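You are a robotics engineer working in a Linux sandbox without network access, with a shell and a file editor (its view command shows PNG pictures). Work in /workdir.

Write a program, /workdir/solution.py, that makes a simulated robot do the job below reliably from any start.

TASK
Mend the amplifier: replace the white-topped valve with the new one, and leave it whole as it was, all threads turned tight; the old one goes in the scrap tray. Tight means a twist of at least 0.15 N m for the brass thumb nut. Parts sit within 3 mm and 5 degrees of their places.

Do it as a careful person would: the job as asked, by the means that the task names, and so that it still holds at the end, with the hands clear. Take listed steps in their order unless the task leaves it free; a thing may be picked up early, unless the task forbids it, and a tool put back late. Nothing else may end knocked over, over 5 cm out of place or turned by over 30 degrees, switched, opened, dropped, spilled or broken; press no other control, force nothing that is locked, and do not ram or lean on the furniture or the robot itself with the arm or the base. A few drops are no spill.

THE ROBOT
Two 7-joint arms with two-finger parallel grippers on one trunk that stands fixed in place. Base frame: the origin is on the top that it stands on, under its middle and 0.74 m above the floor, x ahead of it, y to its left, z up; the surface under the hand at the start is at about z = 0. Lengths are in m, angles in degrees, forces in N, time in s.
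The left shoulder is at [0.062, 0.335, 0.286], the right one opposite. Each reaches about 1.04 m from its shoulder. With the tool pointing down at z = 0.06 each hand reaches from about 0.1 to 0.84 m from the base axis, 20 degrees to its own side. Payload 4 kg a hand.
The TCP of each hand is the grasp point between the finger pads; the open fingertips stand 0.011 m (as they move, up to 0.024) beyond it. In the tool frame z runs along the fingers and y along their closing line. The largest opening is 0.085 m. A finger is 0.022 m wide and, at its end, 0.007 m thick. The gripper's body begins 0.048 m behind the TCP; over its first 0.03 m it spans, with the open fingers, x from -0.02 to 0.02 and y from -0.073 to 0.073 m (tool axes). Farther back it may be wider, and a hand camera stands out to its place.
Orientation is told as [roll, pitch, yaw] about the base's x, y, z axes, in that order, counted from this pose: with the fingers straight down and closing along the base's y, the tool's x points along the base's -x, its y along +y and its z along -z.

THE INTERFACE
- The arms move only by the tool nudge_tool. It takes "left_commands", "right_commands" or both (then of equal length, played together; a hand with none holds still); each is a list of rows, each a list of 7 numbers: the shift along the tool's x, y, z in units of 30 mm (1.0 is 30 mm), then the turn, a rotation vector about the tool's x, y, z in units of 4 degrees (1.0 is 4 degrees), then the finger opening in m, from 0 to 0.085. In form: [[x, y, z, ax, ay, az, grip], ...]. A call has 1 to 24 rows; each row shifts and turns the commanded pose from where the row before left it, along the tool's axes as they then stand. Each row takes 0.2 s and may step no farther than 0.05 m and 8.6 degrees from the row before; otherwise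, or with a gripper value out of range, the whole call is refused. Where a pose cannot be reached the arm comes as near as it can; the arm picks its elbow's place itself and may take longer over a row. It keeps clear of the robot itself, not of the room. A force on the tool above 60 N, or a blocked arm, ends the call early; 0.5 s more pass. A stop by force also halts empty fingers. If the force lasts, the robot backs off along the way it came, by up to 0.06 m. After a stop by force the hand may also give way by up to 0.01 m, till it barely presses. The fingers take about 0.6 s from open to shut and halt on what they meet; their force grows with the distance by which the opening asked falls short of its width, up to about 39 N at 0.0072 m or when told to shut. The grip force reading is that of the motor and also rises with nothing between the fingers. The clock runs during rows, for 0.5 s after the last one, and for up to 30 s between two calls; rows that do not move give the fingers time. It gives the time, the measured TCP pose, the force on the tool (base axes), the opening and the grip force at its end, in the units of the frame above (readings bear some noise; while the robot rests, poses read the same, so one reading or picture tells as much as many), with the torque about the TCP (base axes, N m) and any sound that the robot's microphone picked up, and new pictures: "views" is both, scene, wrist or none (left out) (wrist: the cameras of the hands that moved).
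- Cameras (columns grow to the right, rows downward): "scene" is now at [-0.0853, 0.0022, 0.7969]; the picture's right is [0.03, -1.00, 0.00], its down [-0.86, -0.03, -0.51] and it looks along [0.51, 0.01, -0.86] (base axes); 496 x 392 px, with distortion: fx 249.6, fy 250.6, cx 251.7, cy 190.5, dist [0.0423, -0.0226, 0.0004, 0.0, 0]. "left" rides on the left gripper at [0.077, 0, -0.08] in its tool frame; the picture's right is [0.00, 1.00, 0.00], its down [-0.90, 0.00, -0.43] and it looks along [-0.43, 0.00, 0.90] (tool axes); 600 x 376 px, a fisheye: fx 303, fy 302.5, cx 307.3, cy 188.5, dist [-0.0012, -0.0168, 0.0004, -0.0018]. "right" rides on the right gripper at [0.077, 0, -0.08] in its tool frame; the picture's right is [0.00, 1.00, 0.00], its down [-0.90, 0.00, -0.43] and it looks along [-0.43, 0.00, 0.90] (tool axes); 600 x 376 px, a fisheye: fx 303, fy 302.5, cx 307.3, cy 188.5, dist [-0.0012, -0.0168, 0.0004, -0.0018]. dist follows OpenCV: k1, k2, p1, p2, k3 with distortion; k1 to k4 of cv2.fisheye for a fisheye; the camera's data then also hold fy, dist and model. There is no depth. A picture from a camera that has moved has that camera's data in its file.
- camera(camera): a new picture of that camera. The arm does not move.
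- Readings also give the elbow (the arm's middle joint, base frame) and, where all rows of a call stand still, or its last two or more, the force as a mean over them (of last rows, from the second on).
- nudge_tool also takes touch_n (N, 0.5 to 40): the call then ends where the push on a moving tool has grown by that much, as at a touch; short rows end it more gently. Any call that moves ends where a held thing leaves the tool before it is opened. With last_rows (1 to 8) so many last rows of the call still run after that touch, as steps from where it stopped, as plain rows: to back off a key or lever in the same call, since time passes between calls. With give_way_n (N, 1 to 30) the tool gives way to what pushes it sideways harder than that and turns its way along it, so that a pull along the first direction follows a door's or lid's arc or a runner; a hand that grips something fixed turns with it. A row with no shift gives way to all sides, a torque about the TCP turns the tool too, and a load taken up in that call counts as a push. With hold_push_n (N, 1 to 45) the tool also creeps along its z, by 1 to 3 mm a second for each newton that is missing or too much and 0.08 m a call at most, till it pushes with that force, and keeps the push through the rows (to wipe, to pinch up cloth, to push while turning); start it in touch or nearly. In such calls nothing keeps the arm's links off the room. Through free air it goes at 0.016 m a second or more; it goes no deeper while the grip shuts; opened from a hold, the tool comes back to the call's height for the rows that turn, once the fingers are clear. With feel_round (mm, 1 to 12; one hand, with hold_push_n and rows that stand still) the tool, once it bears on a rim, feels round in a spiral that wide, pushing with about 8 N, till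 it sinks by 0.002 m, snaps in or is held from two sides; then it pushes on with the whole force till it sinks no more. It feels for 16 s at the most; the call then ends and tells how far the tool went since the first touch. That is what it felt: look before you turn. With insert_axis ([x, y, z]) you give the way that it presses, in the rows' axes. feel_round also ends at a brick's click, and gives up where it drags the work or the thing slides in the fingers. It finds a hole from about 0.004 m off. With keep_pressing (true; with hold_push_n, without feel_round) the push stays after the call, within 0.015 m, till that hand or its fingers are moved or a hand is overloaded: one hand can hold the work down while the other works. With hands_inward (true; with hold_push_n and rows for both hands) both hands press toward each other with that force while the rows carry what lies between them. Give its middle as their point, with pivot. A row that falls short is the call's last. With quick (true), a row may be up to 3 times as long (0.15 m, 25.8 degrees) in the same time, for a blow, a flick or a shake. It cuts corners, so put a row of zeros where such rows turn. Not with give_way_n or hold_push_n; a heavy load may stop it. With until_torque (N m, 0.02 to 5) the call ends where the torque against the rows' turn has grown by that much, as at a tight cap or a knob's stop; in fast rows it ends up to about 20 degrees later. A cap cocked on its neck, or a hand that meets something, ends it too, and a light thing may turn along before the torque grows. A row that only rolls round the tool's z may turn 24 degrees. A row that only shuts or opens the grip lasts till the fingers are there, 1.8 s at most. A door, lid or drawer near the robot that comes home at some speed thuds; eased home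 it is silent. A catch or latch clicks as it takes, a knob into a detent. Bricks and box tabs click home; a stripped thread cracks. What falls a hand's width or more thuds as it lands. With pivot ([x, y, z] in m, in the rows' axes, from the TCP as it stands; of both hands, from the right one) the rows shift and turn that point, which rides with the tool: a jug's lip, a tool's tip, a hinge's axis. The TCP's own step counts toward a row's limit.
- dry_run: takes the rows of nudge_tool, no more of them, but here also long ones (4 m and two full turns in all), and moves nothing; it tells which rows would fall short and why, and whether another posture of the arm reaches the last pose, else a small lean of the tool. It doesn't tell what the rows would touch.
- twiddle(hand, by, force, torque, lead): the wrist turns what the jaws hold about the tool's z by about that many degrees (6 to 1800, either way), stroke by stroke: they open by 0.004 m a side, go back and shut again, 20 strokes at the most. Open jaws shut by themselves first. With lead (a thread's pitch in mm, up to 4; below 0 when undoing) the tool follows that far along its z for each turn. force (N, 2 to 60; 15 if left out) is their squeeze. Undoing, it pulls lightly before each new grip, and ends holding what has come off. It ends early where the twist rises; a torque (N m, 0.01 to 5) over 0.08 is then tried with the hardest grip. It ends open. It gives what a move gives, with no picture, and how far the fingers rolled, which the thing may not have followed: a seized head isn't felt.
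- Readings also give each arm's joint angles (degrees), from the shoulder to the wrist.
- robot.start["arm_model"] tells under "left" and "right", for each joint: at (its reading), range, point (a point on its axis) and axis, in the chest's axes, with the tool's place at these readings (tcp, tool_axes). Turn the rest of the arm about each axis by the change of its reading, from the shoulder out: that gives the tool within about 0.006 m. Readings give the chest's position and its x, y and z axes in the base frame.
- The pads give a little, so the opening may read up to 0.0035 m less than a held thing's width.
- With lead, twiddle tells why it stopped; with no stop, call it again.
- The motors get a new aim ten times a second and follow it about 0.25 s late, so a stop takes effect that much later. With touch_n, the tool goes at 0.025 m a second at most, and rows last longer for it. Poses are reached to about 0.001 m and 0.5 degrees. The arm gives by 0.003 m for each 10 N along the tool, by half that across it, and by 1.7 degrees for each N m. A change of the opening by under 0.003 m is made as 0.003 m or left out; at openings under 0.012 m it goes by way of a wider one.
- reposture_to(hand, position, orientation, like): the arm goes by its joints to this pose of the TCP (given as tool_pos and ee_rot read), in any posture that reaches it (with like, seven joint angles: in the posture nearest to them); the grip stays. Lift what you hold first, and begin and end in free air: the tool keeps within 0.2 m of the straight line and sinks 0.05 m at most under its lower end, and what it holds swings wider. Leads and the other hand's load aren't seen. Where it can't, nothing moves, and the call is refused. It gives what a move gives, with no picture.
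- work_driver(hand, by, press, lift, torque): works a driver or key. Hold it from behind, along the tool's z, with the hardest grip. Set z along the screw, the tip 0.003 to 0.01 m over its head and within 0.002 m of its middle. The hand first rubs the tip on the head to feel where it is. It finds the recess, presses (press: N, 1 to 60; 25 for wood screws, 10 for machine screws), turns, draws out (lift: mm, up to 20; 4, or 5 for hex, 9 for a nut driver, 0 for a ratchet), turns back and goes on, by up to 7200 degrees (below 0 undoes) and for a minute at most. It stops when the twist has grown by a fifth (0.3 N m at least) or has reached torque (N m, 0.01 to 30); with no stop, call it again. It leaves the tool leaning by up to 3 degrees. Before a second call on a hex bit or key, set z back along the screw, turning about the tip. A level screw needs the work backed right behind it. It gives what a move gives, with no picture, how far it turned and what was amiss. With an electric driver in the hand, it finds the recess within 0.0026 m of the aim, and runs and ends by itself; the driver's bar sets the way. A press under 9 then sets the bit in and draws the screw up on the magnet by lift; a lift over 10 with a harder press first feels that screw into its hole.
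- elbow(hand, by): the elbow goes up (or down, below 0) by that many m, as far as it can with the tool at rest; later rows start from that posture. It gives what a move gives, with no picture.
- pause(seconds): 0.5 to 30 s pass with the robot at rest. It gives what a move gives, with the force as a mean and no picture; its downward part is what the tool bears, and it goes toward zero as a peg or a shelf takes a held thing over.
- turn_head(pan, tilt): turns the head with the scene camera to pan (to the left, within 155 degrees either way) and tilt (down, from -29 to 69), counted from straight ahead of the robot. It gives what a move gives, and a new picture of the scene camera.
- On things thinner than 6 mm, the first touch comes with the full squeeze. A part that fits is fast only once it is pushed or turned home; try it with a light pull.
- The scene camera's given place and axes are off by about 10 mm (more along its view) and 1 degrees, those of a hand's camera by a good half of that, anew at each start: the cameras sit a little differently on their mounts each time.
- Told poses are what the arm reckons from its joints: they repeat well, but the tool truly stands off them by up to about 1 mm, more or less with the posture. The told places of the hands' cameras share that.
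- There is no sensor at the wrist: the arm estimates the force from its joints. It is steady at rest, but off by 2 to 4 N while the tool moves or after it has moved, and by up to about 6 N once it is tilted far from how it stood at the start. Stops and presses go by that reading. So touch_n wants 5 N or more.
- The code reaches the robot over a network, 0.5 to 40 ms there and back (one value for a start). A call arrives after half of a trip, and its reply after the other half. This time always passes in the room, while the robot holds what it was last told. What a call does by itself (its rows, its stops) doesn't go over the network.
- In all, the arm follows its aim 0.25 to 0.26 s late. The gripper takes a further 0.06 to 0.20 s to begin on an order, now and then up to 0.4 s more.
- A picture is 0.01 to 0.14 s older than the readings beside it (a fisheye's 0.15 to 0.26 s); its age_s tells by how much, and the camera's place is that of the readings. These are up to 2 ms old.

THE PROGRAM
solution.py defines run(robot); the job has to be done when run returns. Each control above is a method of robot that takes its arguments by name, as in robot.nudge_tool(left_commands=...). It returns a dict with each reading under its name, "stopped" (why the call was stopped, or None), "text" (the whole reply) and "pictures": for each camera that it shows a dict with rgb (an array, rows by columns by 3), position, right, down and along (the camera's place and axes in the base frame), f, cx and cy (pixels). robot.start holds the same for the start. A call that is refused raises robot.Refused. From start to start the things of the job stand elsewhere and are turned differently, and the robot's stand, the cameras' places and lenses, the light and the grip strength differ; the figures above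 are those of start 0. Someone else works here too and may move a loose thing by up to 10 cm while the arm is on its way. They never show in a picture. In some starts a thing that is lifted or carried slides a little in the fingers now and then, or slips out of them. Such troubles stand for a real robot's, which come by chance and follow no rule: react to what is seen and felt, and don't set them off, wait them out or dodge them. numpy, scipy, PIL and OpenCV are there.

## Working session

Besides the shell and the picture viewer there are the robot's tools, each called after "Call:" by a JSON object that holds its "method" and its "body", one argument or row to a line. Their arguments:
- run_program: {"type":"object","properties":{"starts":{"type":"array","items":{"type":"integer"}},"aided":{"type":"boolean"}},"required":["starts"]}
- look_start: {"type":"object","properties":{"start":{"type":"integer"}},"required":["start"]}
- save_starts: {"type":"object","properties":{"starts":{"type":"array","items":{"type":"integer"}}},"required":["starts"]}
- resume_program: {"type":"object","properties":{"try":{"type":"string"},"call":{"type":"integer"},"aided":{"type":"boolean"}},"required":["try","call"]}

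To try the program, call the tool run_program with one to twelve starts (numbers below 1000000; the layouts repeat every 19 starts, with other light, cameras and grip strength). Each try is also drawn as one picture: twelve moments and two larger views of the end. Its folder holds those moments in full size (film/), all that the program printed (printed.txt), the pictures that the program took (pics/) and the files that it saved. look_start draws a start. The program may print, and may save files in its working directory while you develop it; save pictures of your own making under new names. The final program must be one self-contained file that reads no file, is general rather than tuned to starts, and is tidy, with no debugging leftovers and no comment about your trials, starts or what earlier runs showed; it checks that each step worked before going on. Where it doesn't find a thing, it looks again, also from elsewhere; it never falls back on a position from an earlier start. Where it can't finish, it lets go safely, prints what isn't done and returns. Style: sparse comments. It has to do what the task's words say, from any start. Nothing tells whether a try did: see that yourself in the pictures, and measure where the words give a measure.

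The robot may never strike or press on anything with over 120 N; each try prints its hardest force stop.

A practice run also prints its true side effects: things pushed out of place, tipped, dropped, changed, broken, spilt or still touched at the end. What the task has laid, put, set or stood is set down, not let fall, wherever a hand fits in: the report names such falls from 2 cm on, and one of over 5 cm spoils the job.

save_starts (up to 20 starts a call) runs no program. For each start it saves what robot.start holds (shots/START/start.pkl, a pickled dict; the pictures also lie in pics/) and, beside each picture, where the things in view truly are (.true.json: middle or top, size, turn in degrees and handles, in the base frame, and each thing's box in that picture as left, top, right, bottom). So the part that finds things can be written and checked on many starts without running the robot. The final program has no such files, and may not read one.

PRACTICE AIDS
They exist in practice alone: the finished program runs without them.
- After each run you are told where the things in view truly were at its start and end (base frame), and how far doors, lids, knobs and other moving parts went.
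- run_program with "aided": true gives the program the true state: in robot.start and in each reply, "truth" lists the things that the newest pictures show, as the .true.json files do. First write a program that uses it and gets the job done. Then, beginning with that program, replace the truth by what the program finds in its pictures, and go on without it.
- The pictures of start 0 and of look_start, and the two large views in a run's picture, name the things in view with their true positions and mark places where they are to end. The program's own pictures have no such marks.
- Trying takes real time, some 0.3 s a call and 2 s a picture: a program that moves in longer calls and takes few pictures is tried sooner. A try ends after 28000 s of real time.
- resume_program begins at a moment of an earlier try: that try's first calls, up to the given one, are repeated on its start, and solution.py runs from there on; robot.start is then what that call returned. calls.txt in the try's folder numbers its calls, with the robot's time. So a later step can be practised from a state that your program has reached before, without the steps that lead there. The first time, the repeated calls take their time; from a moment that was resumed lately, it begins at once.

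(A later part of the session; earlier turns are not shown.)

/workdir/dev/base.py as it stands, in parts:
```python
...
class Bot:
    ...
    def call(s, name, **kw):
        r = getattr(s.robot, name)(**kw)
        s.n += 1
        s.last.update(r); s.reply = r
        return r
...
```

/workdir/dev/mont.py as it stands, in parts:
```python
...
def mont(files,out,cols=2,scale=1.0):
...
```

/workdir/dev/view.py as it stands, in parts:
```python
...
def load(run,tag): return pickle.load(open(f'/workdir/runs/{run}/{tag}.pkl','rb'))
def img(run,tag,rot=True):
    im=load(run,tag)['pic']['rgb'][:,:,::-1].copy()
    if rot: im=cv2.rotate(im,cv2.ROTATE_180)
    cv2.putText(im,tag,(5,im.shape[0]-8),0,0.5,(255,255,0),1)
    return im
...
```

```bash
cd /workdir; ls; ls dev; cat dev/base.py; cat dev/kin.py; cat dev/e11.py; cat dev/mk.sh dev/view.py dev/mont.py
```

```text
dev
pics
runs
shots
solution.py
start0
v
base.py
e1.py
e10.py
e11.py
e2.py
e3.py
e4.py
e5.py
e6.py
e7.py
e8.py
e9.py
kin.py
ls_truth.py
mk.sh
mont.py
view.py
import numpy as np, cv2, pickle, os
from scipy.spatial.transform import Rotation as Rot

R0 = np.diag([-1.0, 1.0, -1.0])
UP = np.array([0, 0, 1.0])

def rpy_to_R(rpy):
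    return Rot.from_euler('xyz', rpy, degrees=True).as_matrix() @ R0

def R_to_rpy(R):
    return Rot.from_matrix(R @ R0.T).as_euler('xyz', degrees=True)

def down(yaw): return rpy_to_R([0, 0, yaw])

class Arm:
    def __init__(s, bot, side):
        s.bot, s.side = bot, side
        s.grip = 0.0 if bot.last[side + '_gripper_force'] > 10 else min(0.085, bot.last[side + '_finger_gap'])
        s.sync()
    def sync(s): s.cp, s.cR = s.p, s.R
    @property
    def p(s): return np.array(s.bot.last[s.side + '_tool_pos'])
    @property
    def R(s): return rpy_to_R(s.bot.last[s.side + '_ee_rot'])
    @property
    def F(s): return np.array(s.bot.last[s.side + '_ft_force'])
    @property
    def gap(s): return s.bot.last[s.side + '_finger_gap']
    def rows(s, p, R, step=0.04, turn=8.0, grip=None):
        p0, Ra = s.cp, s.cR
        g = s.grip if grip is None else grip
        rv = Rot.from_matrix(Ra.T @ R).as_rotvec()
        n = max(1, int(np.ceil(np.linalg.norm(p - p0) / step)), int(np.ceil(np.degrees(np.linalg.norm(rv)) / turn)))
        out = []
        for i in range(n):
            Ri = Ra @ Rot.from_rotvec(rv * i / n).as_matrix()
            out.append([*(Ri.T @ (p - p0) / n / 0.03), *(np.degrees(rv) / n / 4), g])
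        return [[float(v) for v in r] for r in out]
    def nudge(s, rows, **kw):
        s.grip = rows[-1][6]
        r = s.bot.call('nudge_tool', **{s.side + '_commands': rows}, **kw)
        if r['stopped'] or 'hold_push_n' in kw or 'give_way_n' in kw:
            s.sync()
        else:
            for w in rows:
                s.cp = s.cp + s.cR @ np.array(w[:3]) * 0.03
                s.cR = s.cR @ Rot.from_rotvec(np.radians(4) * np.array(w[3:6])).as_matrix()
        return r
    def move(s, p, R=None, step=0.04, turn=8.0, grip=None, **kw):
        rows = s.rows(np.array(p, float), s.cR if R is None else R, step, turn, grip)
        for i in range(0, len(rows), 24):
            r = s.nudge(rows[i:i + 24], **kw)
            if r['stopped']: break
        return r
    def go(s, p, R=None, **kw):
        R = s.cR if R is None else R
        r = s.move(p, R, **kw)
        if not r['stopped'] and (np.linalg.norm(s.p - s.cp) > 0.0015 or Rot.from_matrix(s.R.T @ s.cR).magnitude() > 0.014):
            print('   resync', np.round((s.p - s.cp) * 1000, 1), np.round(np.degrees(Rot.from_matrix(s.R.T @ s.cR).magnitude()), 1))
            s.sync(); r = s.move(p, R)
        return r
    def by(s, d, **kw): return s.move(s.cp + np.array(d), **kw)
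    def still(s, n=1, grip=None, **kw):
        return s.nudge([[0, 0, 0, 0, 0, 0, s.grip if grip is None else grip]] * n, **kw)
    def roll(s, deg, rate=24, **kw):
        n = int(np.ceil(abs(deg) / rate))
        return s.nudge([[0, 0, 0, 0, 0, deg / n / 4, s.grip]] * n, **kw)
    def show(s, tag): s.bot.show(tag, s.side)
    def shot(s, tag): return s.bot.shot(s.side, tag)

class Bot:
    def __init__(s, robot):
        s.robot, s.last, s.n = robot, dict(robot.start), 0
        s.L, s.Rt = Arm(s, 'left'), Arm(s, 'right')
    def call(s, name, **kw):
        r = getattr(s.robot, name)(**kw)
        s.n += 1
        s.last.update(r); s.reply = r
        return r
    def shot(s, cam, tag):
        r = s.call('camera', camera=cam)
        pic = r['pictures'][cam]
        d = {k: v for k, v in s.last.items() if k != 'pictures'}
        d['pic'] = pic
        pickle.dump(d, open(f'{tag}.pkl', 'wb'))
        return pic
    def show(s, tag, side):
        l = s.last
        f = lambda v, k=1, d=1: '[' + ','.join(f'{x * k:.{d}f}' for x in v) + ']'
        extra = [x for x in l['text'].split('\n') if not x.startswith(('left_', 'right_', 'chest', 'head', 'clock')) and 'joints allow' not in x]
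        print(s.n, tag, l['clock'], f(l[side + '_tool_pos'], 1000), f(l[side + '_ee_rot']), 'F', f(l[side + '_ft_force']), 'T', f(l[side + '_wrist_torque'], 1, 2), 'gap', round(l[side + '_finger_gap'] * 1000, 1), l[side + '_gripper_force'], 'q7', l[side + '_joint angles'][6], ' | '.join(extra))
    def tr(s, *names):
        for t in s.last.get('truth', []):
            if any(n in t['name'] for n in names) and 'centre' in t:
                print('    T', t['name'], t['centre'], t['yaw'], t['tilt'], t['foot_top_z'])

def rot(axis, deg):
    return Rot.from_rotvec(np.asarray(axis, float) * np.radians(deg)).as_matrix()

def wrap(deg):
    return (deg + 180.0) % 360.0 - 180.0

class Chain:
    def __init__(self, model, origin, axes):
        axes = np.array(axes).T
        self.at = np.array(model['at'])
        self.limit = np.array(model['range'])
        self.point = np.array(model['point']) @ axes.T + origin
        self.axis = np.array(model['axis']) @ axes.T
        self.axis /= np.linalg.norm(self.axis, axis=1)[:, None]
        self.tcp = axes @ model['tcp'] + origin
        self.tool = axes @ np.array(model['tool_axes']).T
        self.shoulder = self.point[1]

    def forward(self, q):
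        R, t, points, axes = np.eye(3), np.zeros(3), [], []
        turns = Rot.from_rotvec(self.axis * np.radians(q - self.at)[:, None]).as_matrix()
        for p, a, T in zip(self.point, self.axis, turns):
            points.append(R @ p + t)
            axes.append(R @ a)
            R, t = R @ T, t + R @ (p - T @ p)
        return R @ self.tcp + t, R @ self.tool, np.array(points), np.array(axes)

    def solve(self, p, R):
        """Elbow-up postures that reach the pose."""
        w = p - 0.3095 * R[:, 2] - self.shoulder
        d = np.linalg.norm(w)
        if not 0.25 < d < 0.728:
            return []
        upper, fore = 0.4208, 0.3143
        q1 = -np.degrees(np.arctan2(w[1], w[0])) * -self.axis[0, 2]
        q2 = np.degrees(np.arccos(w[2] / d) - np.arccos((upper**2 + d * d - fore**2) / (2 * upper * d)))
        q4 = 180 - np.degrees(np.arccos((upper**2 + fore**2 - d * d) / (2 * upper * fore)))
        _, R0_, _, ax = self.forward(np.array([q1, q2, 0, q4, 0, 0, 0.0]))
        B = np.column_stack([ax[4], ax[5], np.cross(ax[4], ax[5])])
        a, b, c = Rot.from_matrix(B.T @ R @ R0_.T @ B).as_euler('XYX', degrees=True)
        s = np.sign(ax[4] @ ax[6])
        found = []
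        for q5, q6, q7 in ((a, b, s * c), (a + 180, -b, s * c + 180)):
            q = np.array([q1, q2, 0, q4, wrap(q5), q6, wrap(q7)])
            for _ in range(4):
                t, T, pts, ax = self.forward(q)
                J = np.vstack([np.cross(ax, t - pts).T, ax.T * 0.3])
                e = np.r_[p - t, Rot.from_matrix(R @ T.T).as_rotvec() * 0.3]
                J[:, 2] = 0
                q = q + np.degrees(J.T @ np.linalg.solve(J @ J.T + 1e-5 * np.eye(6), e))
            q = wrap(q)
            if np.linalg.norm(e) < 0.003 and np.all(q > self.limit[:, 0] + 3) and np.all(q < self.limit[:, 1] - 3):
                found.append(q)
        return sorted(found, key=lambda q: abs(q[4]))
import sys, time
def run(robot):
    sys.stdout = open('log.txt', 'w', buffering=1)
    b = Bot(robot); st = robot.start
    for a in (b.L, b.Rt): a.chain = Chain(st['arm_model'][a.side], np.array(st['chest position']), st['chest axes'])
    def Q(a): return np.array(b.last[a.side + '_joint angles'])
    def rep(a, p, R, tag, k=0):
        p = np.array(p, float)
        qs = a.chain.solve(p, R)
        print('IK', [np.round(q).tolist() for q in qs])
        try:
            b.call('reposture_to', hand=a.side, position=p.tolist(), orientation=R_to_rpy(R).tolist(), like=qs[k].tolist())
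        except robot.Refused as e:
            print('REFUSED', e); return
        a.sync(); a.show(tag); print('     q', Q(a), 'err', np.round((a.p - p) * 1000, 1))
    def hor(d): 
        d = np.array(d, float); x = np.array([0, 0, -1.0]); return np.column_stack([x, np.cross(d, x), d])
    a = b.Rt
    S = np.array([0.221, -0.01, 0])
    rep(b.L, [0.3, 0.40, 0.42], down(180), 'lpark')
    rep(a, S + [0, 0, 0.22], down(-120), 'over')
    a.still(1); a.show('still')
    a.by([0, 0, 0.01]); a.show('up10')
    for rate in (24, 16, 12, 8):
        rep(a, S + [0, 0, 0.22], down(20), 'start')
        a.roll(280, rate=rate); a.show(f'rate{rate}'); print('     q', Q(a))
        a.roll(-280, rate=rate); a.show(f'rate{rate}'); print('     q', Q(a))
    b.call('elbow', hand='right', by=0.2); a.show('elbow'); print('     q', Q(a))
    q = np.array([0, -15, 0, 85, 0, 40, 0.0]); p, R, _, _ = a.chain.forward(q)
    print(p)
    rep(a, p, R, 'rpark')
    L = b.L
    rep(L, [0.182, -0.313, 0.12], down(180), 'lv')
    L.still(1, grip=0.045)
    for yaw in (90, 135, 180, 225, 270):
        for tilt in (0, 15, 30):
            R = rot([0, 1, 0], tilt) @ down(yaw)
            r = robot.dry_run(left_commands=L.rows(np.array([0.182, -0.313, 0.03]), R, step=0.05, turn=8.5))
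            print(yaw, tilt, {k: v for k, v in r.items()})
    rep(L, [0.2, -0.2, 0.25], down(180), 'lup')
    rep(L, [0.33, -0.03, 0.28], hor([0, -1, 0]), 'lhor')
    rep(a, [0.33, -0.043, 0.42], down(-90), 'rtop')
    a.still(1, grip=0.05)
    a.move([0.33, -0.043, 0.322]); a.show('rdown')
    L.shot('l'); a.shot('r')
    for yaw in (-45, 0, -135, -180, -225, -270):
        a.move(a.cp, down(yaw)); a.show(f'yaw{yaw}')
    b.shot('scene', 's')
#!/bin/bash
cd /workdir; cat "$@" > solution.py
import sys,pickle,cv2,numpy as np
sys.path.insert(0,'/workdir/dev')
from mont import mont
def load(run,tag): return pickle.load(open(f'/workdir/runs/{run}/{tag}.pkl','rb'))
def img(run,tag,rot=True):
    im=load(run,tag)['pic']['rgb'][:,:,::-1].copy()
    if rot: im=cv2.rotate(im,cv2.ROTATE_180)
    cv2.putText(im,tag,(5,im.shape[0]-8),0,0.5,(255,255,0),1)
    return im
if __name__=='__main__':
    run,cols,scale=sys.argv[1],int(sys.argv[2]),float(sys.argv[3])
    mont([img(run,t) for t in sys.argv[4:]],'/workdir/v/a.png',cols,scale)
import sys,cv2,numpy as np
def mont(files,out,cols=2,scale=1.0):
    ims=[cv2.imread(f) if isinstance(f,str) else f for f in files]
    ims=[cv2.resize(i,None,fx=scale,fy=scale,interpolation=cv2.INTER_CUBIC if scale>1 else cv2.INTER_AREA) for i in ims]
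    h=max(i.shape[0] for i in ims);w=max(i.shape[1] for i in ims)
    rows=(len(ims)+cols-1)//cols
    M=np.zeros((rows*h,cols*w,3),np.uint8)
    for k,i in enumerate(ims):
        M[k//cols*h:k//cols*h+i.shape[0],k%cols*w:k%cols*w+i.shape[1]]=i
    cv2.imwrite(out,M)
if __name__=='__main__':
    mont(sys.argv[4:],sys.argv[1],int(sys.argv[2]),float(sys.argv[3]))
```

View /workdir/start0/pics/000_scene.png

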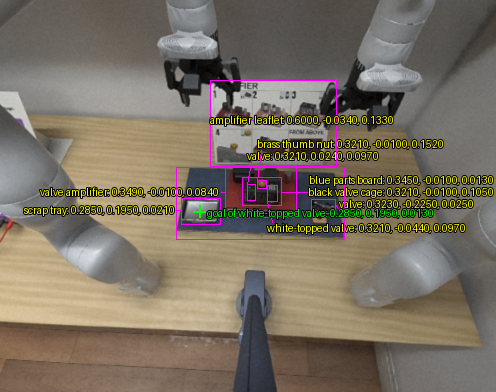

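Call:
{"method": "run_program", "body": {
  "starts": [3],
  "aided": true
}}

```text
start 3: the program crashed; ended at 59 s after 15 calls; force stops 0; side effects: none; picture: runs/013_start3/film.png
truly, at the start (base frame, m): black valve cage middle [0.221, -0.01, 0.105], turned -90.0 degrees; valve middle [0.221, 0.024, 0.097], turned -90.0 degrees; valve middle [0.182, -0.313, 0.019], turned -12.0 degrees; brass thumb nut middle [0.221, -0.01, 0.152], turned -90.0 degrees; white-topped valve middle [0.221, -0.044, 0.097], turned -90.0 degrees; scrap tray top [0.185, 0.195, 0.013], turned -90.0 degrees; amplifier leaflet middle [0.498, -0.012, 0.133], turned -91.0 degrees; valve amplifier middle [0.249, -0.01, 0.084], turned -90.0 degrees; blue parts board middle [0.245, -0.01, 0.013], turned -90.0 degrees; scrap tray middle [0.185, 0.195, 0.021], turned -90.0 degrees
truly, at the end (base frame, m): black valve cage middle [0.221, -0.01, 0.105], turned -90.0 degrees; valve middle [0.221, 0.024, 0.097], turned -90.0 degrees; valve middle [0.182, -0.313, 0.019], turned -12.0 degrees; brass thumb nut middle [0.221, -0.01, 0.152], turned -90.0 degrees; white-topped valve middle [0.221, -0.044, 0.097], turned -90.0 degrees; scrap tray top [0.185, 0.195, 0.013], turned -90.0 degrees; valve amplifier middle [0.249, -0.01, 0.084], turned -90.0 degrees; blue parts board middle [0.245, -0.01, 0.013], turned -90.0 degrees; scrap tray middle [0.185, 0.195, 0.021], turned -90.0 degrees; amplifier leaflet middle [0.498, -0.012, 0.133], turned -91.0 degrees
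Traceback (most recent call last):
  File "solution.py", line 176, in run
    a.roll(280, rate=rate); a.show(f'rate{rate}'); print('     q', Q(a))
    ~~~~~~^^^^^^^^^^^^^^^^
  File "solution.py", line 67, in roll
    return s.nudge([[0, 0, 0, 0, 0, deg / n / 4, s.grip]] * n, **kw)
           ~~~~~~~^^^^^^^^^^^^^^^^^^^^^^^^^^^^^^^^^^^^^^^^^^^^^^^^^^
  File "solution.py", line 41, in nudge
    r = s.bot.call('nudge_tool', **{s.side + '_commands': rows}, **kw)
  File "solution.py", line 76, in call
    r = getattr(s.robot, name)(**kw)
Refused: the rows must be a list of 1 to 24 entries
```

```bash
cd /workdir; cat runs/013_start3/log.txt; cat runs/013_start3/calls.txt | cut -c1-150
```

```text
IK [[-17.0, -9.0, 0.0, 94.0, -0.0, 95.0, 17.0]]
1 lpark 3.8 [403.5,280.0,356.4] [3.1,-4.3,80.1] F [-0.2,0.1,-1.0] T [0.09,-0.15,-0.10] gap 85.2 0.0 q7 84.6 the left forearm leant on something, up to 53 N | hardest press of base, trunk or arm so far: 52 N | stops so far: 1 | stopped (left hand): the arm was blocked (forearm on something outside); the commanded pose is now the measured one
     q [ -4.3   8.  -18.9  89.4   6.6  86.5  84.6] err [ 103.5 -120.   -63.6]
IK [[63.0, 13.0, 0.0, 109.0, 0.0, 58.0, -3.0]]
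2 over 12.0 [220.6,-10.3,220.0] [0.1,0.0,-119.7] F [0.4,1.2,0.5] T [0.00,-0.07,-0.10] gap 85.2 0.0 q7 -2.7 the left forearm leant on something, up to 7 N | hardest press of base, trunk or arm so far: 52 N | stops so far: 1
     q [ 6.400e+01  1.260e+01  9.000e-01  1.095e+02 -1.000e-01  5.790e+01
 -2.700e+00] err [-0.4 -0.3  0. ]
3 still 12.7 [220.6,-10.3,220.0] [0.1,0.0,-120.2] F [0.5,0.7,0.5] T [0.05,0.02,-0.09] gap 85.2 0.2 q7 -3.2 hardest press of base, trunk or arm so far: 52 N | stops so far: 1
4 up10 13.4 [220.6,-10.0,230.4] [0.1,0.0,-120.2] F [-0.5,0.9,-1.0] T [0.17,0.03,-0.06] gap 85.2 0.1 q7 -3.2 hardest press of base, trunk or arm so far: 52 N | stops so far: 1
IK [[63.0, 13.0, 0.0, 109.0, 0.0, 58.0, 137.0]]
5 start 21.1 [221.3,-10.4,220.0] [0.0,0.1,19.9] F [-0.7,-0.4,0.2] T [0.08,-0.07,0.00] gap 85.2 0.0 q7 136.6 hardest press of base, trunk or arm so far: 52 N | stops so far: 1
     q [ 62.   12.6  -1.2 109.5   0.2  57.9 136.6] err [ 0.3 -0.4  0. ]
6 rate24 26.0 [221.3,-10.1,220.0] [-0.2,0.1,100.0] F [-0.9,-0.8,-0.3] T [0.04,-0.23,-0.15] gap 85.2 0.0 q7 -92.5 hardest press of base, trunk or arm so far: 52 N | stops so far: 1
     q [121.7  41.7  96.7 111.2 -42.3  78.4 -92.5]
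7 rate24 30.1 [221.7,-9.7,220.3] [0.2,0.0,20.2] F [-1.1,0.2,0.8] T [-0.02,-0.05,0.12] gap 85.2 0.1 q7 77.7 hardest press of base, trunk or arm so far: 52 N | stops so far: 1
     q [  11.7   54.5 -100.8  107.9   53.2   87.9   77.7]
IK [[63.0, 13.0, 0.0, 109.0, 0.0, 58.0, 137.0]]
8 start 35.3 [220.9,-10.7,219.6] [-0.2,0.0,20.3] F [-0.4,0.5,-0.4] T [-0.03,0.00,-0.11] gap 85.2 0.0 q7 136.9 the left forearm leant on something, up to 4 N | hardest press of base, trunk or arm so far: 52 N | stops so far: 1
     q [ 62.8  12.7  -0.4 109.4   0.3  58.1 136.9] err [-0.1 -0.7 -0.4]
9 rate16 40.0 [221.0,-10.3,220.0] [-0.1,0.1,99.8] F [-1.3,0.5,-0.2] T [0.05,-0.23,-0.04] gap 85.2 0.1 q7 -92.6 the left forearm leant on something, up to 5 N | hardest press of base, trunk or arm so far: 52 N | stops so far: 1
     q [121.6  41.7  96.7 111.2 -42.3  78.5 -92.6]
10 rate16 44.3 [221.7,-9.7,220.4] [0.2,0.0,20.4] F [-0.6,0.5,-0.3] T [-0.06,0.02,0.22] gap 85.2 0.0 q7 105.5 hardest press of base, trunk or arm so far: 52 N | stops so far: 1
     q [ 12.9  28.4 -71.  108.   29.7  65.  105.5]
IK [[63.0, 13.0, 0.0, 109.0, 0.0, 58.0, 137.0]]
11 start 48.1 [220.8,-9.8,220.2] [-0.3,0.0,20.0] F [-1.0,0.2,-0.1] T [0.07,-0.30,0.06] gap 85.2 0.0 q7 136.4 hardest press of base, trunk or arm so far: 52 N | stops so far: 1
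     q [ 62.8  12.8  -0.5 109.2   0.4  58.2 136.4] err [-0.2  0.2  0.2]
12 rate12 53.4 [221.0,-10.2,220.2] [0.0,-0.1,99.9] F [-0.6,-0.2,0.5] T [0.05,-0.10,0.05] gap 85.2 0.0 q7 -127.7 hardest press of base, trunk or arm so far: 52 N | stops so far: 1
     q [ 101.6   15.3   48.1  110.8  -13.3   59.4 -127.7]
13 rate12 58.7 [221.0,-10.4,219.8] [0.1,-0.1,20.1] F [0.0,0.8,-0.6] T [0.14,-0.11,0.09] gap 85.2 0.0 q7 136.8 hardest press of base, trunk or arm so far: 52 N | stops so far: 1
     q [ 62.   12.5  -1.2 109.6   0.3  57.7 136.8]
IK [[63.0, 13.0, 0.0, 109.0, 0.0, 58.0, 137.0]]
14 start 59.5 [220.8,-10.2,219.7] [0.1,-0.1,19.9] F [-0.1,1.1,-0.3] T [0.10,-0.11,0.09] gap 85.2 0.1 q7 136.5 hardest press of base, trunk or arm so far: 52 N | stops so far: 1
     q [ 62.1  12.6  -1.2 109.6   0.3  57.8 136.5] err [-0.2 -0.2 -0.3]
1 3.8 s reposture_to
2 12.0 s reposture_to
3 12.7 s nudge_tool
4 13.4 s nudge_tool
5 21.1 s reposture_to
6 26.0 s nudge_tool
7 30.1 s nudge_tool
8 35.3 s reposture_to
9 40.0 s nudge_tool
10 44.3 s nudge_tool
11 48.1 s reposture_to
12 53.4 s nudge_tool
13 58.7 s nudge_tool
14 59.5 s reposture_to
```

View /workdir/runs/013_start3/film.png

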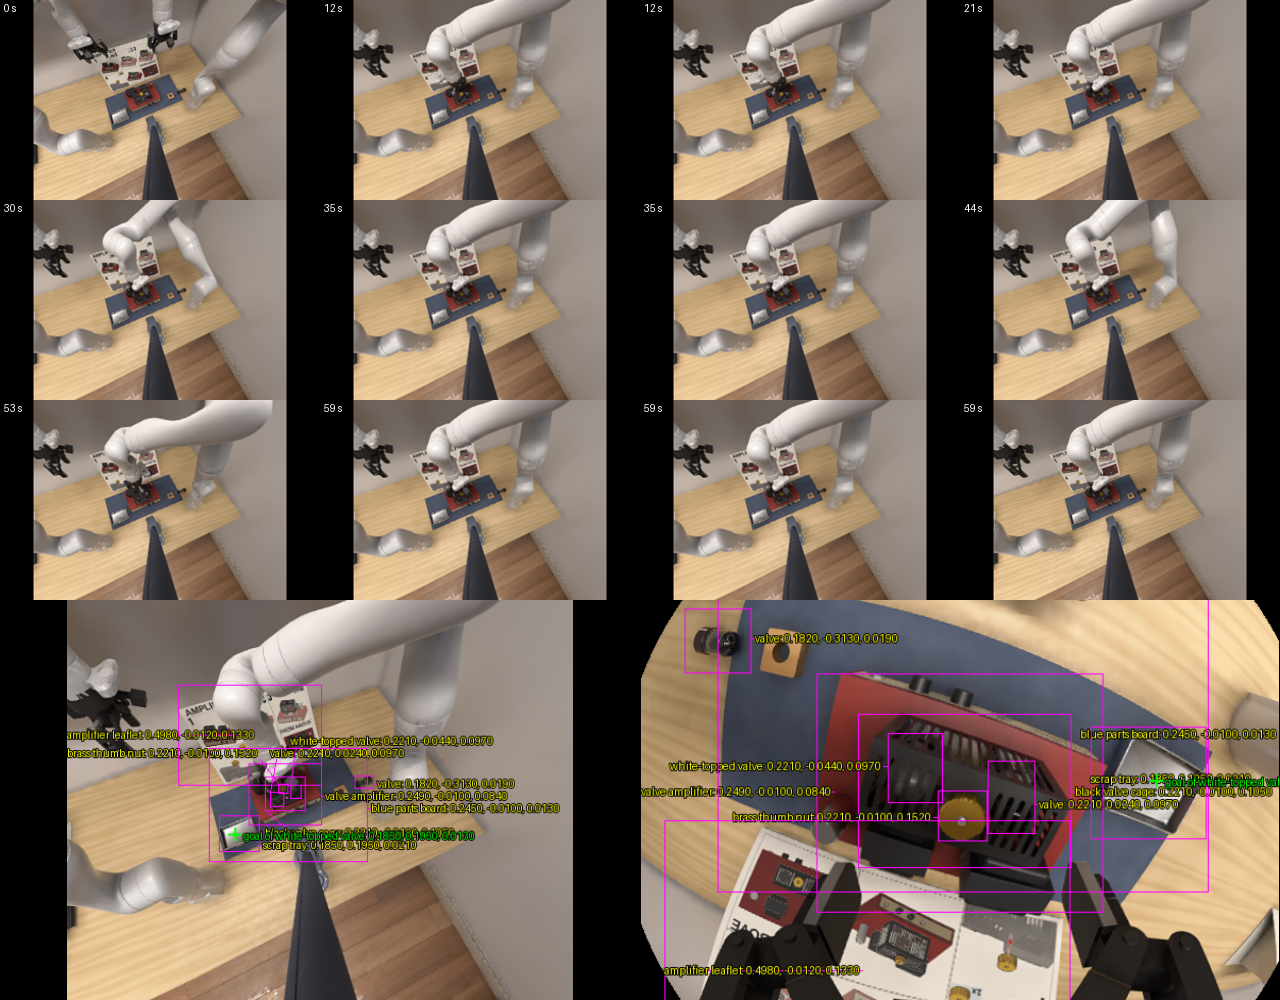

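```bash
cd /workdir; cat > dev/e12.py <<'EOF'
import sys, time
def run(robot):
    sys.stdout = open('log.txt', 'w', buffering=1)
    b = Bot(robot); st = robot.start
    print({k: v for k, v in st.items() if 'joint' in k or 'pos' in k or 'head' in k})
    for i, (pan, tilt) in enumerate([(0, 20), (50, 15), (-50, 15), (0, -10), (100, 20), (-100, 20)]):
        r = b.call('turn_head', pan=pan, tilt=tilt)
        pickle.dump({'pic': r['pictures']['scene']}, open(f'h{i}.pkl', 'wb'))
EOF
dev/mk.sh dev/base.py dev/kin.py dev/e12.py
python3 - <<'EOF'
import pickle
for s in range(19):
    st=pickle.load(open(f'/workdir/shots/{s}/start.pkl','rb'))
    print(s, st['left_tool_pos'], st['left_joint angles'], st['right_tool_pos'], st['right_joint angles'], st['head pan, tilt'], st['chest position'])
EOF
```

```text
0 [0.3566, 0.1198, 0.4245] [27.3, 7.3, -9.3, 77.3, 1.2, 95.5, 143.6] [0.3249, -0.1902, 0.4012] [29.7, -2.2, 2.1, 91.4, 0.1, 90.7, 152.4] [1.6, 59.6] [-0.0001, -0.0001, 0.2859]
1 [0.2829, 0.2481, 0.4402] [58.2, -12.7, 27.7, 91.7, 6.0, 99.6, 149.9] [0.3738, -0.0422, 0.4496] [42.5, 16.5, 0.3, 60.7, -0.1, 102.9, 137.7] [8.7, 62.3] [-0.0001, -0.0, 0.286]
2 [0.383, 0.2538, 0.3649] [130.0, -39.3, 67.7, 94.7, 36.6, 100.2, 119.6] [0.4265, -0.1714, 0.3428] [-11.5, 17.6, -47.6, 85.0, 13.0, 83.1, 143.8] [0.7, 63.5] [0.0, -0.0, 0.2857]
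3 [0.4399, 0.1345, 0.32] [2.1, 20.0, -35.8, 83.7, 11.8, 80.1, 141.7] [0.315, -0.2059, 0.366] [84.0, -8.7, 50.2, 100.7, 6.7, 85.0, 145.3] [-24.0, 67.2] [0.0001, -0.0, 0.2858]
4 [0.3618, 0.1031, 0.3473] [15.0, 10.7, -26.7, 88.4, 4.9, 82.0, 138.0] [0.3451, -0.151, 0.4289] [8.7, 4.2, -25.5, 80.2, 1.8, 95.8, 146.0] [-11.8, 67.0] [0.0002, 0.0001, 0.2859]
5 [0.3448, 0.1515, 0.4264] [12.1, 3.9, -21.6, 80.9, 1.5, 95.3, 146.3] [0.4048, -0.2183, 0.379] [-37.5, 21.1, -79.1, 84.7, 20.8, 91.0, 139.6] [1.4, 65.2] [-0.0, -0.0002, 0.2857]
6 [0.346, 0.1488, 0.4284] [17.4, 4.1, -16.2, 80.2, 1.2, 95.8, 146.4] [0.3294, -0.1815, 0.4314] [25.4, -0.6, -3.1, 84.3, -0.1, 96.3, 151.5] [15.8, 66.0] [-0.0, 0.0, 0.2857]
7 [0.3737, 0.2679, 0.3563] [118.1, -29.2, 72.9, 97.9, 27.8, 91.1, 133.1] [0.4421, -0.1272, 0.32] [3.8, 20.6, -34.8, 82.7, 11.7, 80.3, 141.1] [7.7, 68.8] [0.0001, 0.0, 0.2857]
8 [0.3219, 0.195, 0.4402] [31.4, -2.4, 4.2, 84.4, 0.1, 98.0, 152.9] [0.3642, -0.0929, 0.3693] [23.7, 10.7, -17.5, 83.6, 3.2, 86.1, 138.7] [-2.5, 68.8] [-0.0001, 0.0001, 0.2857]
9 [0.3498, 0.1378, 0.3601] [9.9, 6.1, -26.4, 91.0, 2.7, 83.6, 143.6] [0.3257, -0.1878, 0.3838] [27.1, -1.7, -0.7, 94.0, -0.1, 87.7, 152.2] [-5.9, 68.1] [-0.0, 0.0001, 0.2857]
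10 [0.4177, 0.1927, 0.3537] [-25.3, 19.5, -64.4, 85.7, 17.5, 85.7, 140.8] [0.3494, -0.1386, 0.3881] [10.3, 5.7, -25.8, 86.3, 2.5, 88.7, 144.0] [7.5, 68.7] [-0.0001, 0.0, 0.2859]
11 [0.3744, 0.0383, 0.4481] [43.0, 16.9, 0.4, 60.4, -0.1, 102.7, 137.3] [0.3037, -0.2221, 0.4249] [83.6, -12.2, 46.4, 92.0, 8.9, 96.5, 143.1] [1.9, 63.6] [0.0001, 0.0001, 0.2859]
12 [0.358, 0.1148, 0.3746] [15.3, 8.6, -24.2, 85.5, 3.5, 86.6, 140.5] [0.3496, -0.1405, 0.3561] [7.5, 6.1, -28.6, 91.8, 3.0, 82.8, 143.6] [-0.4, 65.6] [-0.0002, -0.0001, 0.2858]
13 [0.3747, 0.032, 0.4499] [41.4, 17.8, -3.0, 58.8, 1.0, 103.5, 135.9] [0.3403, -0.309, 0.4086] [106.5, -31.1, 59.2, 93.5, 26.9, 102.2, 134.8] [-5.1, 57.0] [0.0001, -0.0001, 0.2857]
14 [0.3288, 0.182, 0.4495] [28.8, -0.4, 0.2, 80.8, 0.0, 99.6, 151.4] [0.3675, -0.0801, 0.4373] [36.3, 11.8, -3.5, 69.2, 0.7, 99.0, 140.4] [18.9, 63.9] [-0.0, -0.0, 0.286]
15 [0.3104, 0.2116, 0.4357] [64.1, -7.0, 33.4, 88.3, 3.8, 97.4, 149.6] [0.3633, -0.096, 0.4322] [32.0, 10.0, -6.9, 72.5, 1.2, 97.5, 141.3] [14.8, 65.6] [0.0, 0.0002, 0.2858]
16 [0.3081, 0.2165, 0.4438] [36.1, -5.5, 10.2, 86.6, 1.0, 98.9, 154.1] [0.3549, -0.1243, 0.3726] [12.7, 7.6, -25.6, 87.1, 3.3, 86.0, 141.7] [18.3, 62.9] [0.0, -0.0, 0.2858]
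17 [0.3569, 0.1201, 0.4426] [31.5, 7.3, -4.2, 73.8, 0.5, 98.8, 143.9] [0.3981, -0.2304, 0.3549] [-42.7, 22.6, -83.7, 90.3, 22.5, 87.3, 138.3] [-4.4, 63.4] [0.0001, -0.0002, 0.286]
18 [0.3438, 0.1532, 0.4359] [30.2, 3.0, -1.6, 79.8, 0.1, 97.0, 148.4] [0.3332, -0.1749, 0.4481] [31.8, 0.5, 2.5, 80.2, 0.0, 99.4, 150.6] [11.3, 65.7] [-0.0, 0.0001, 0.2858]
```

Call:
{"method": "run_program", "body": {
  "starts": [3,0]
}}

```text
start 3: the program ran to its end; ended at 12 s after 6 calls; force stops 0; side effects: none; picture: runs/014_start3/film.png
truly, at the start (base frame, m): black valve cage middle [0.221, -0.01, 0.105], turned -90.0 degrees; valve middle [0.221, 0.024, 0.097], turned -90.0 degrees; valve middle [0.182, -0.313, 0.019], turned -12.0 degrees; brass thumb nut middle [0.221, -0.01, 0.152], turned -90.0 degrees; white-topped valve middle [0.221, -0.044, 0.097], turned -90.0 degrees; scrap tray top [0.185, 0.195, 0.013], turned -90.0 degrees; amplifier leaflet middle [0.498, -0.012, 0.133], turned -91.0 degrees; valve amplifier middle [0.249, -0.01, 0.084], turned -90.0 degrees; blue parts board middle [0.245, -0.01, 0.013], turned -90.0 degrees; scrap tray middle [0.185, 0.195, 0.021], turned -90.0 degrees
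truly, at the end (base frame, m): black valve cage middle [0.221, -0.01, 0.105], turned -90.0 degrees; valve middle [0.221, 0.024, 0.097], turned -90.0 degrees; valve middle [0.182, -0.313, 0.019], turned -12.0 degrees; brass thumb nut middle [0.221, -0.01, 0.152], turned -90.0 degrees; white-topped valve middle [0.221, -0.044, 0.097], turned -90.0 degrees; scrap tray top [0.185, 0.195, 0.013], turned -90.0 degrees; amplifier leaflet middle [0.498, -0.012, 0.133], turned -91.0 degrees; valve amplifier middle [0.249, -0.01, 0.084], turned -90.0 degrees; blue parts board middle [0.245, -0.01, 0.013], turned -90.0 degrees; scrap tray middle [0.185, 0.195, 0.021], turned -90.0 degrees

start 0: the program ran to its end; ended at 13 s after 6 calls; force stops 0; side effects: none; picture: runs/014_start0/film.png
truly, at the start (base frame, m): black valve cage middle [0.321, -0.01, 0.105], turned -90.0 degrees; valve middle [0.321, 0.024, 0.097], turned -90.0 degrees; valve middle [0.323, -0.225, 0.025], turned 68.0 degrees; brass thumb nut middle [0.321, -0.01, 0.152], turned -90.0 degrees; white-topped valve middle [0.321, -0.044, 0.097], turned -90.0 degrees; scrap tray top [0.285, 0.195, 0.013], turned -90.0 degrees; valve amplifier middle [0.349, -0.01, 0.084], turned -90.0 degrees; scrap tray middle [0.285, 0.195, 0.021], turned -90.0 degrees; blue parts board middle [0.345, -0.01, 0.013], turned -90.0 degrees; amplifier leaflet middle [0.6, -0.034, 0.133], turned -88.0 degrees
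truly, at the end (base frame, m): black valve cage middle [0.321, -0.01, 0.105], turned -90.0 degrees; valve middle [0.321, 0.024, 0.097], turned -90.0 degrees; valve middle [0.323, -0.225, 0.025], turned 68.0 degrees; brass thumb nut middle [0.321, -0.01, 0.152], turned -90.0 degrees; white-topped valve middle [0.321, -0.044, 0.097], turned -90.0 degrees; scrap tray top [0.285, 0.195, 0.013], turned -90.0 degrees; valve amplifier middle [0.349, -0.01, 0.084], turned -90.0 degrees; scrap tray middle [0.285, 0.195, 0.021], turned -90.0 degrees; blue parts board middle [0.345, -0.01, 0.013], turned -90.0 degrees; amplifier leaflet middle [0.6, -0.034, 0.133], turned -88.0 degrees
```

```bash
cd /workdir; python3 - <<'EOF'
import sys; sys.path.insert(0,'dev')
from view import *
ims=[img(r,f'h{i}',False) for r in ('014_start3','014_start0') for i in (1,0,2,4,3,5)]
mont(ims,'v/a.png',3,1.0)
EOF
```

```text
(no output)
```

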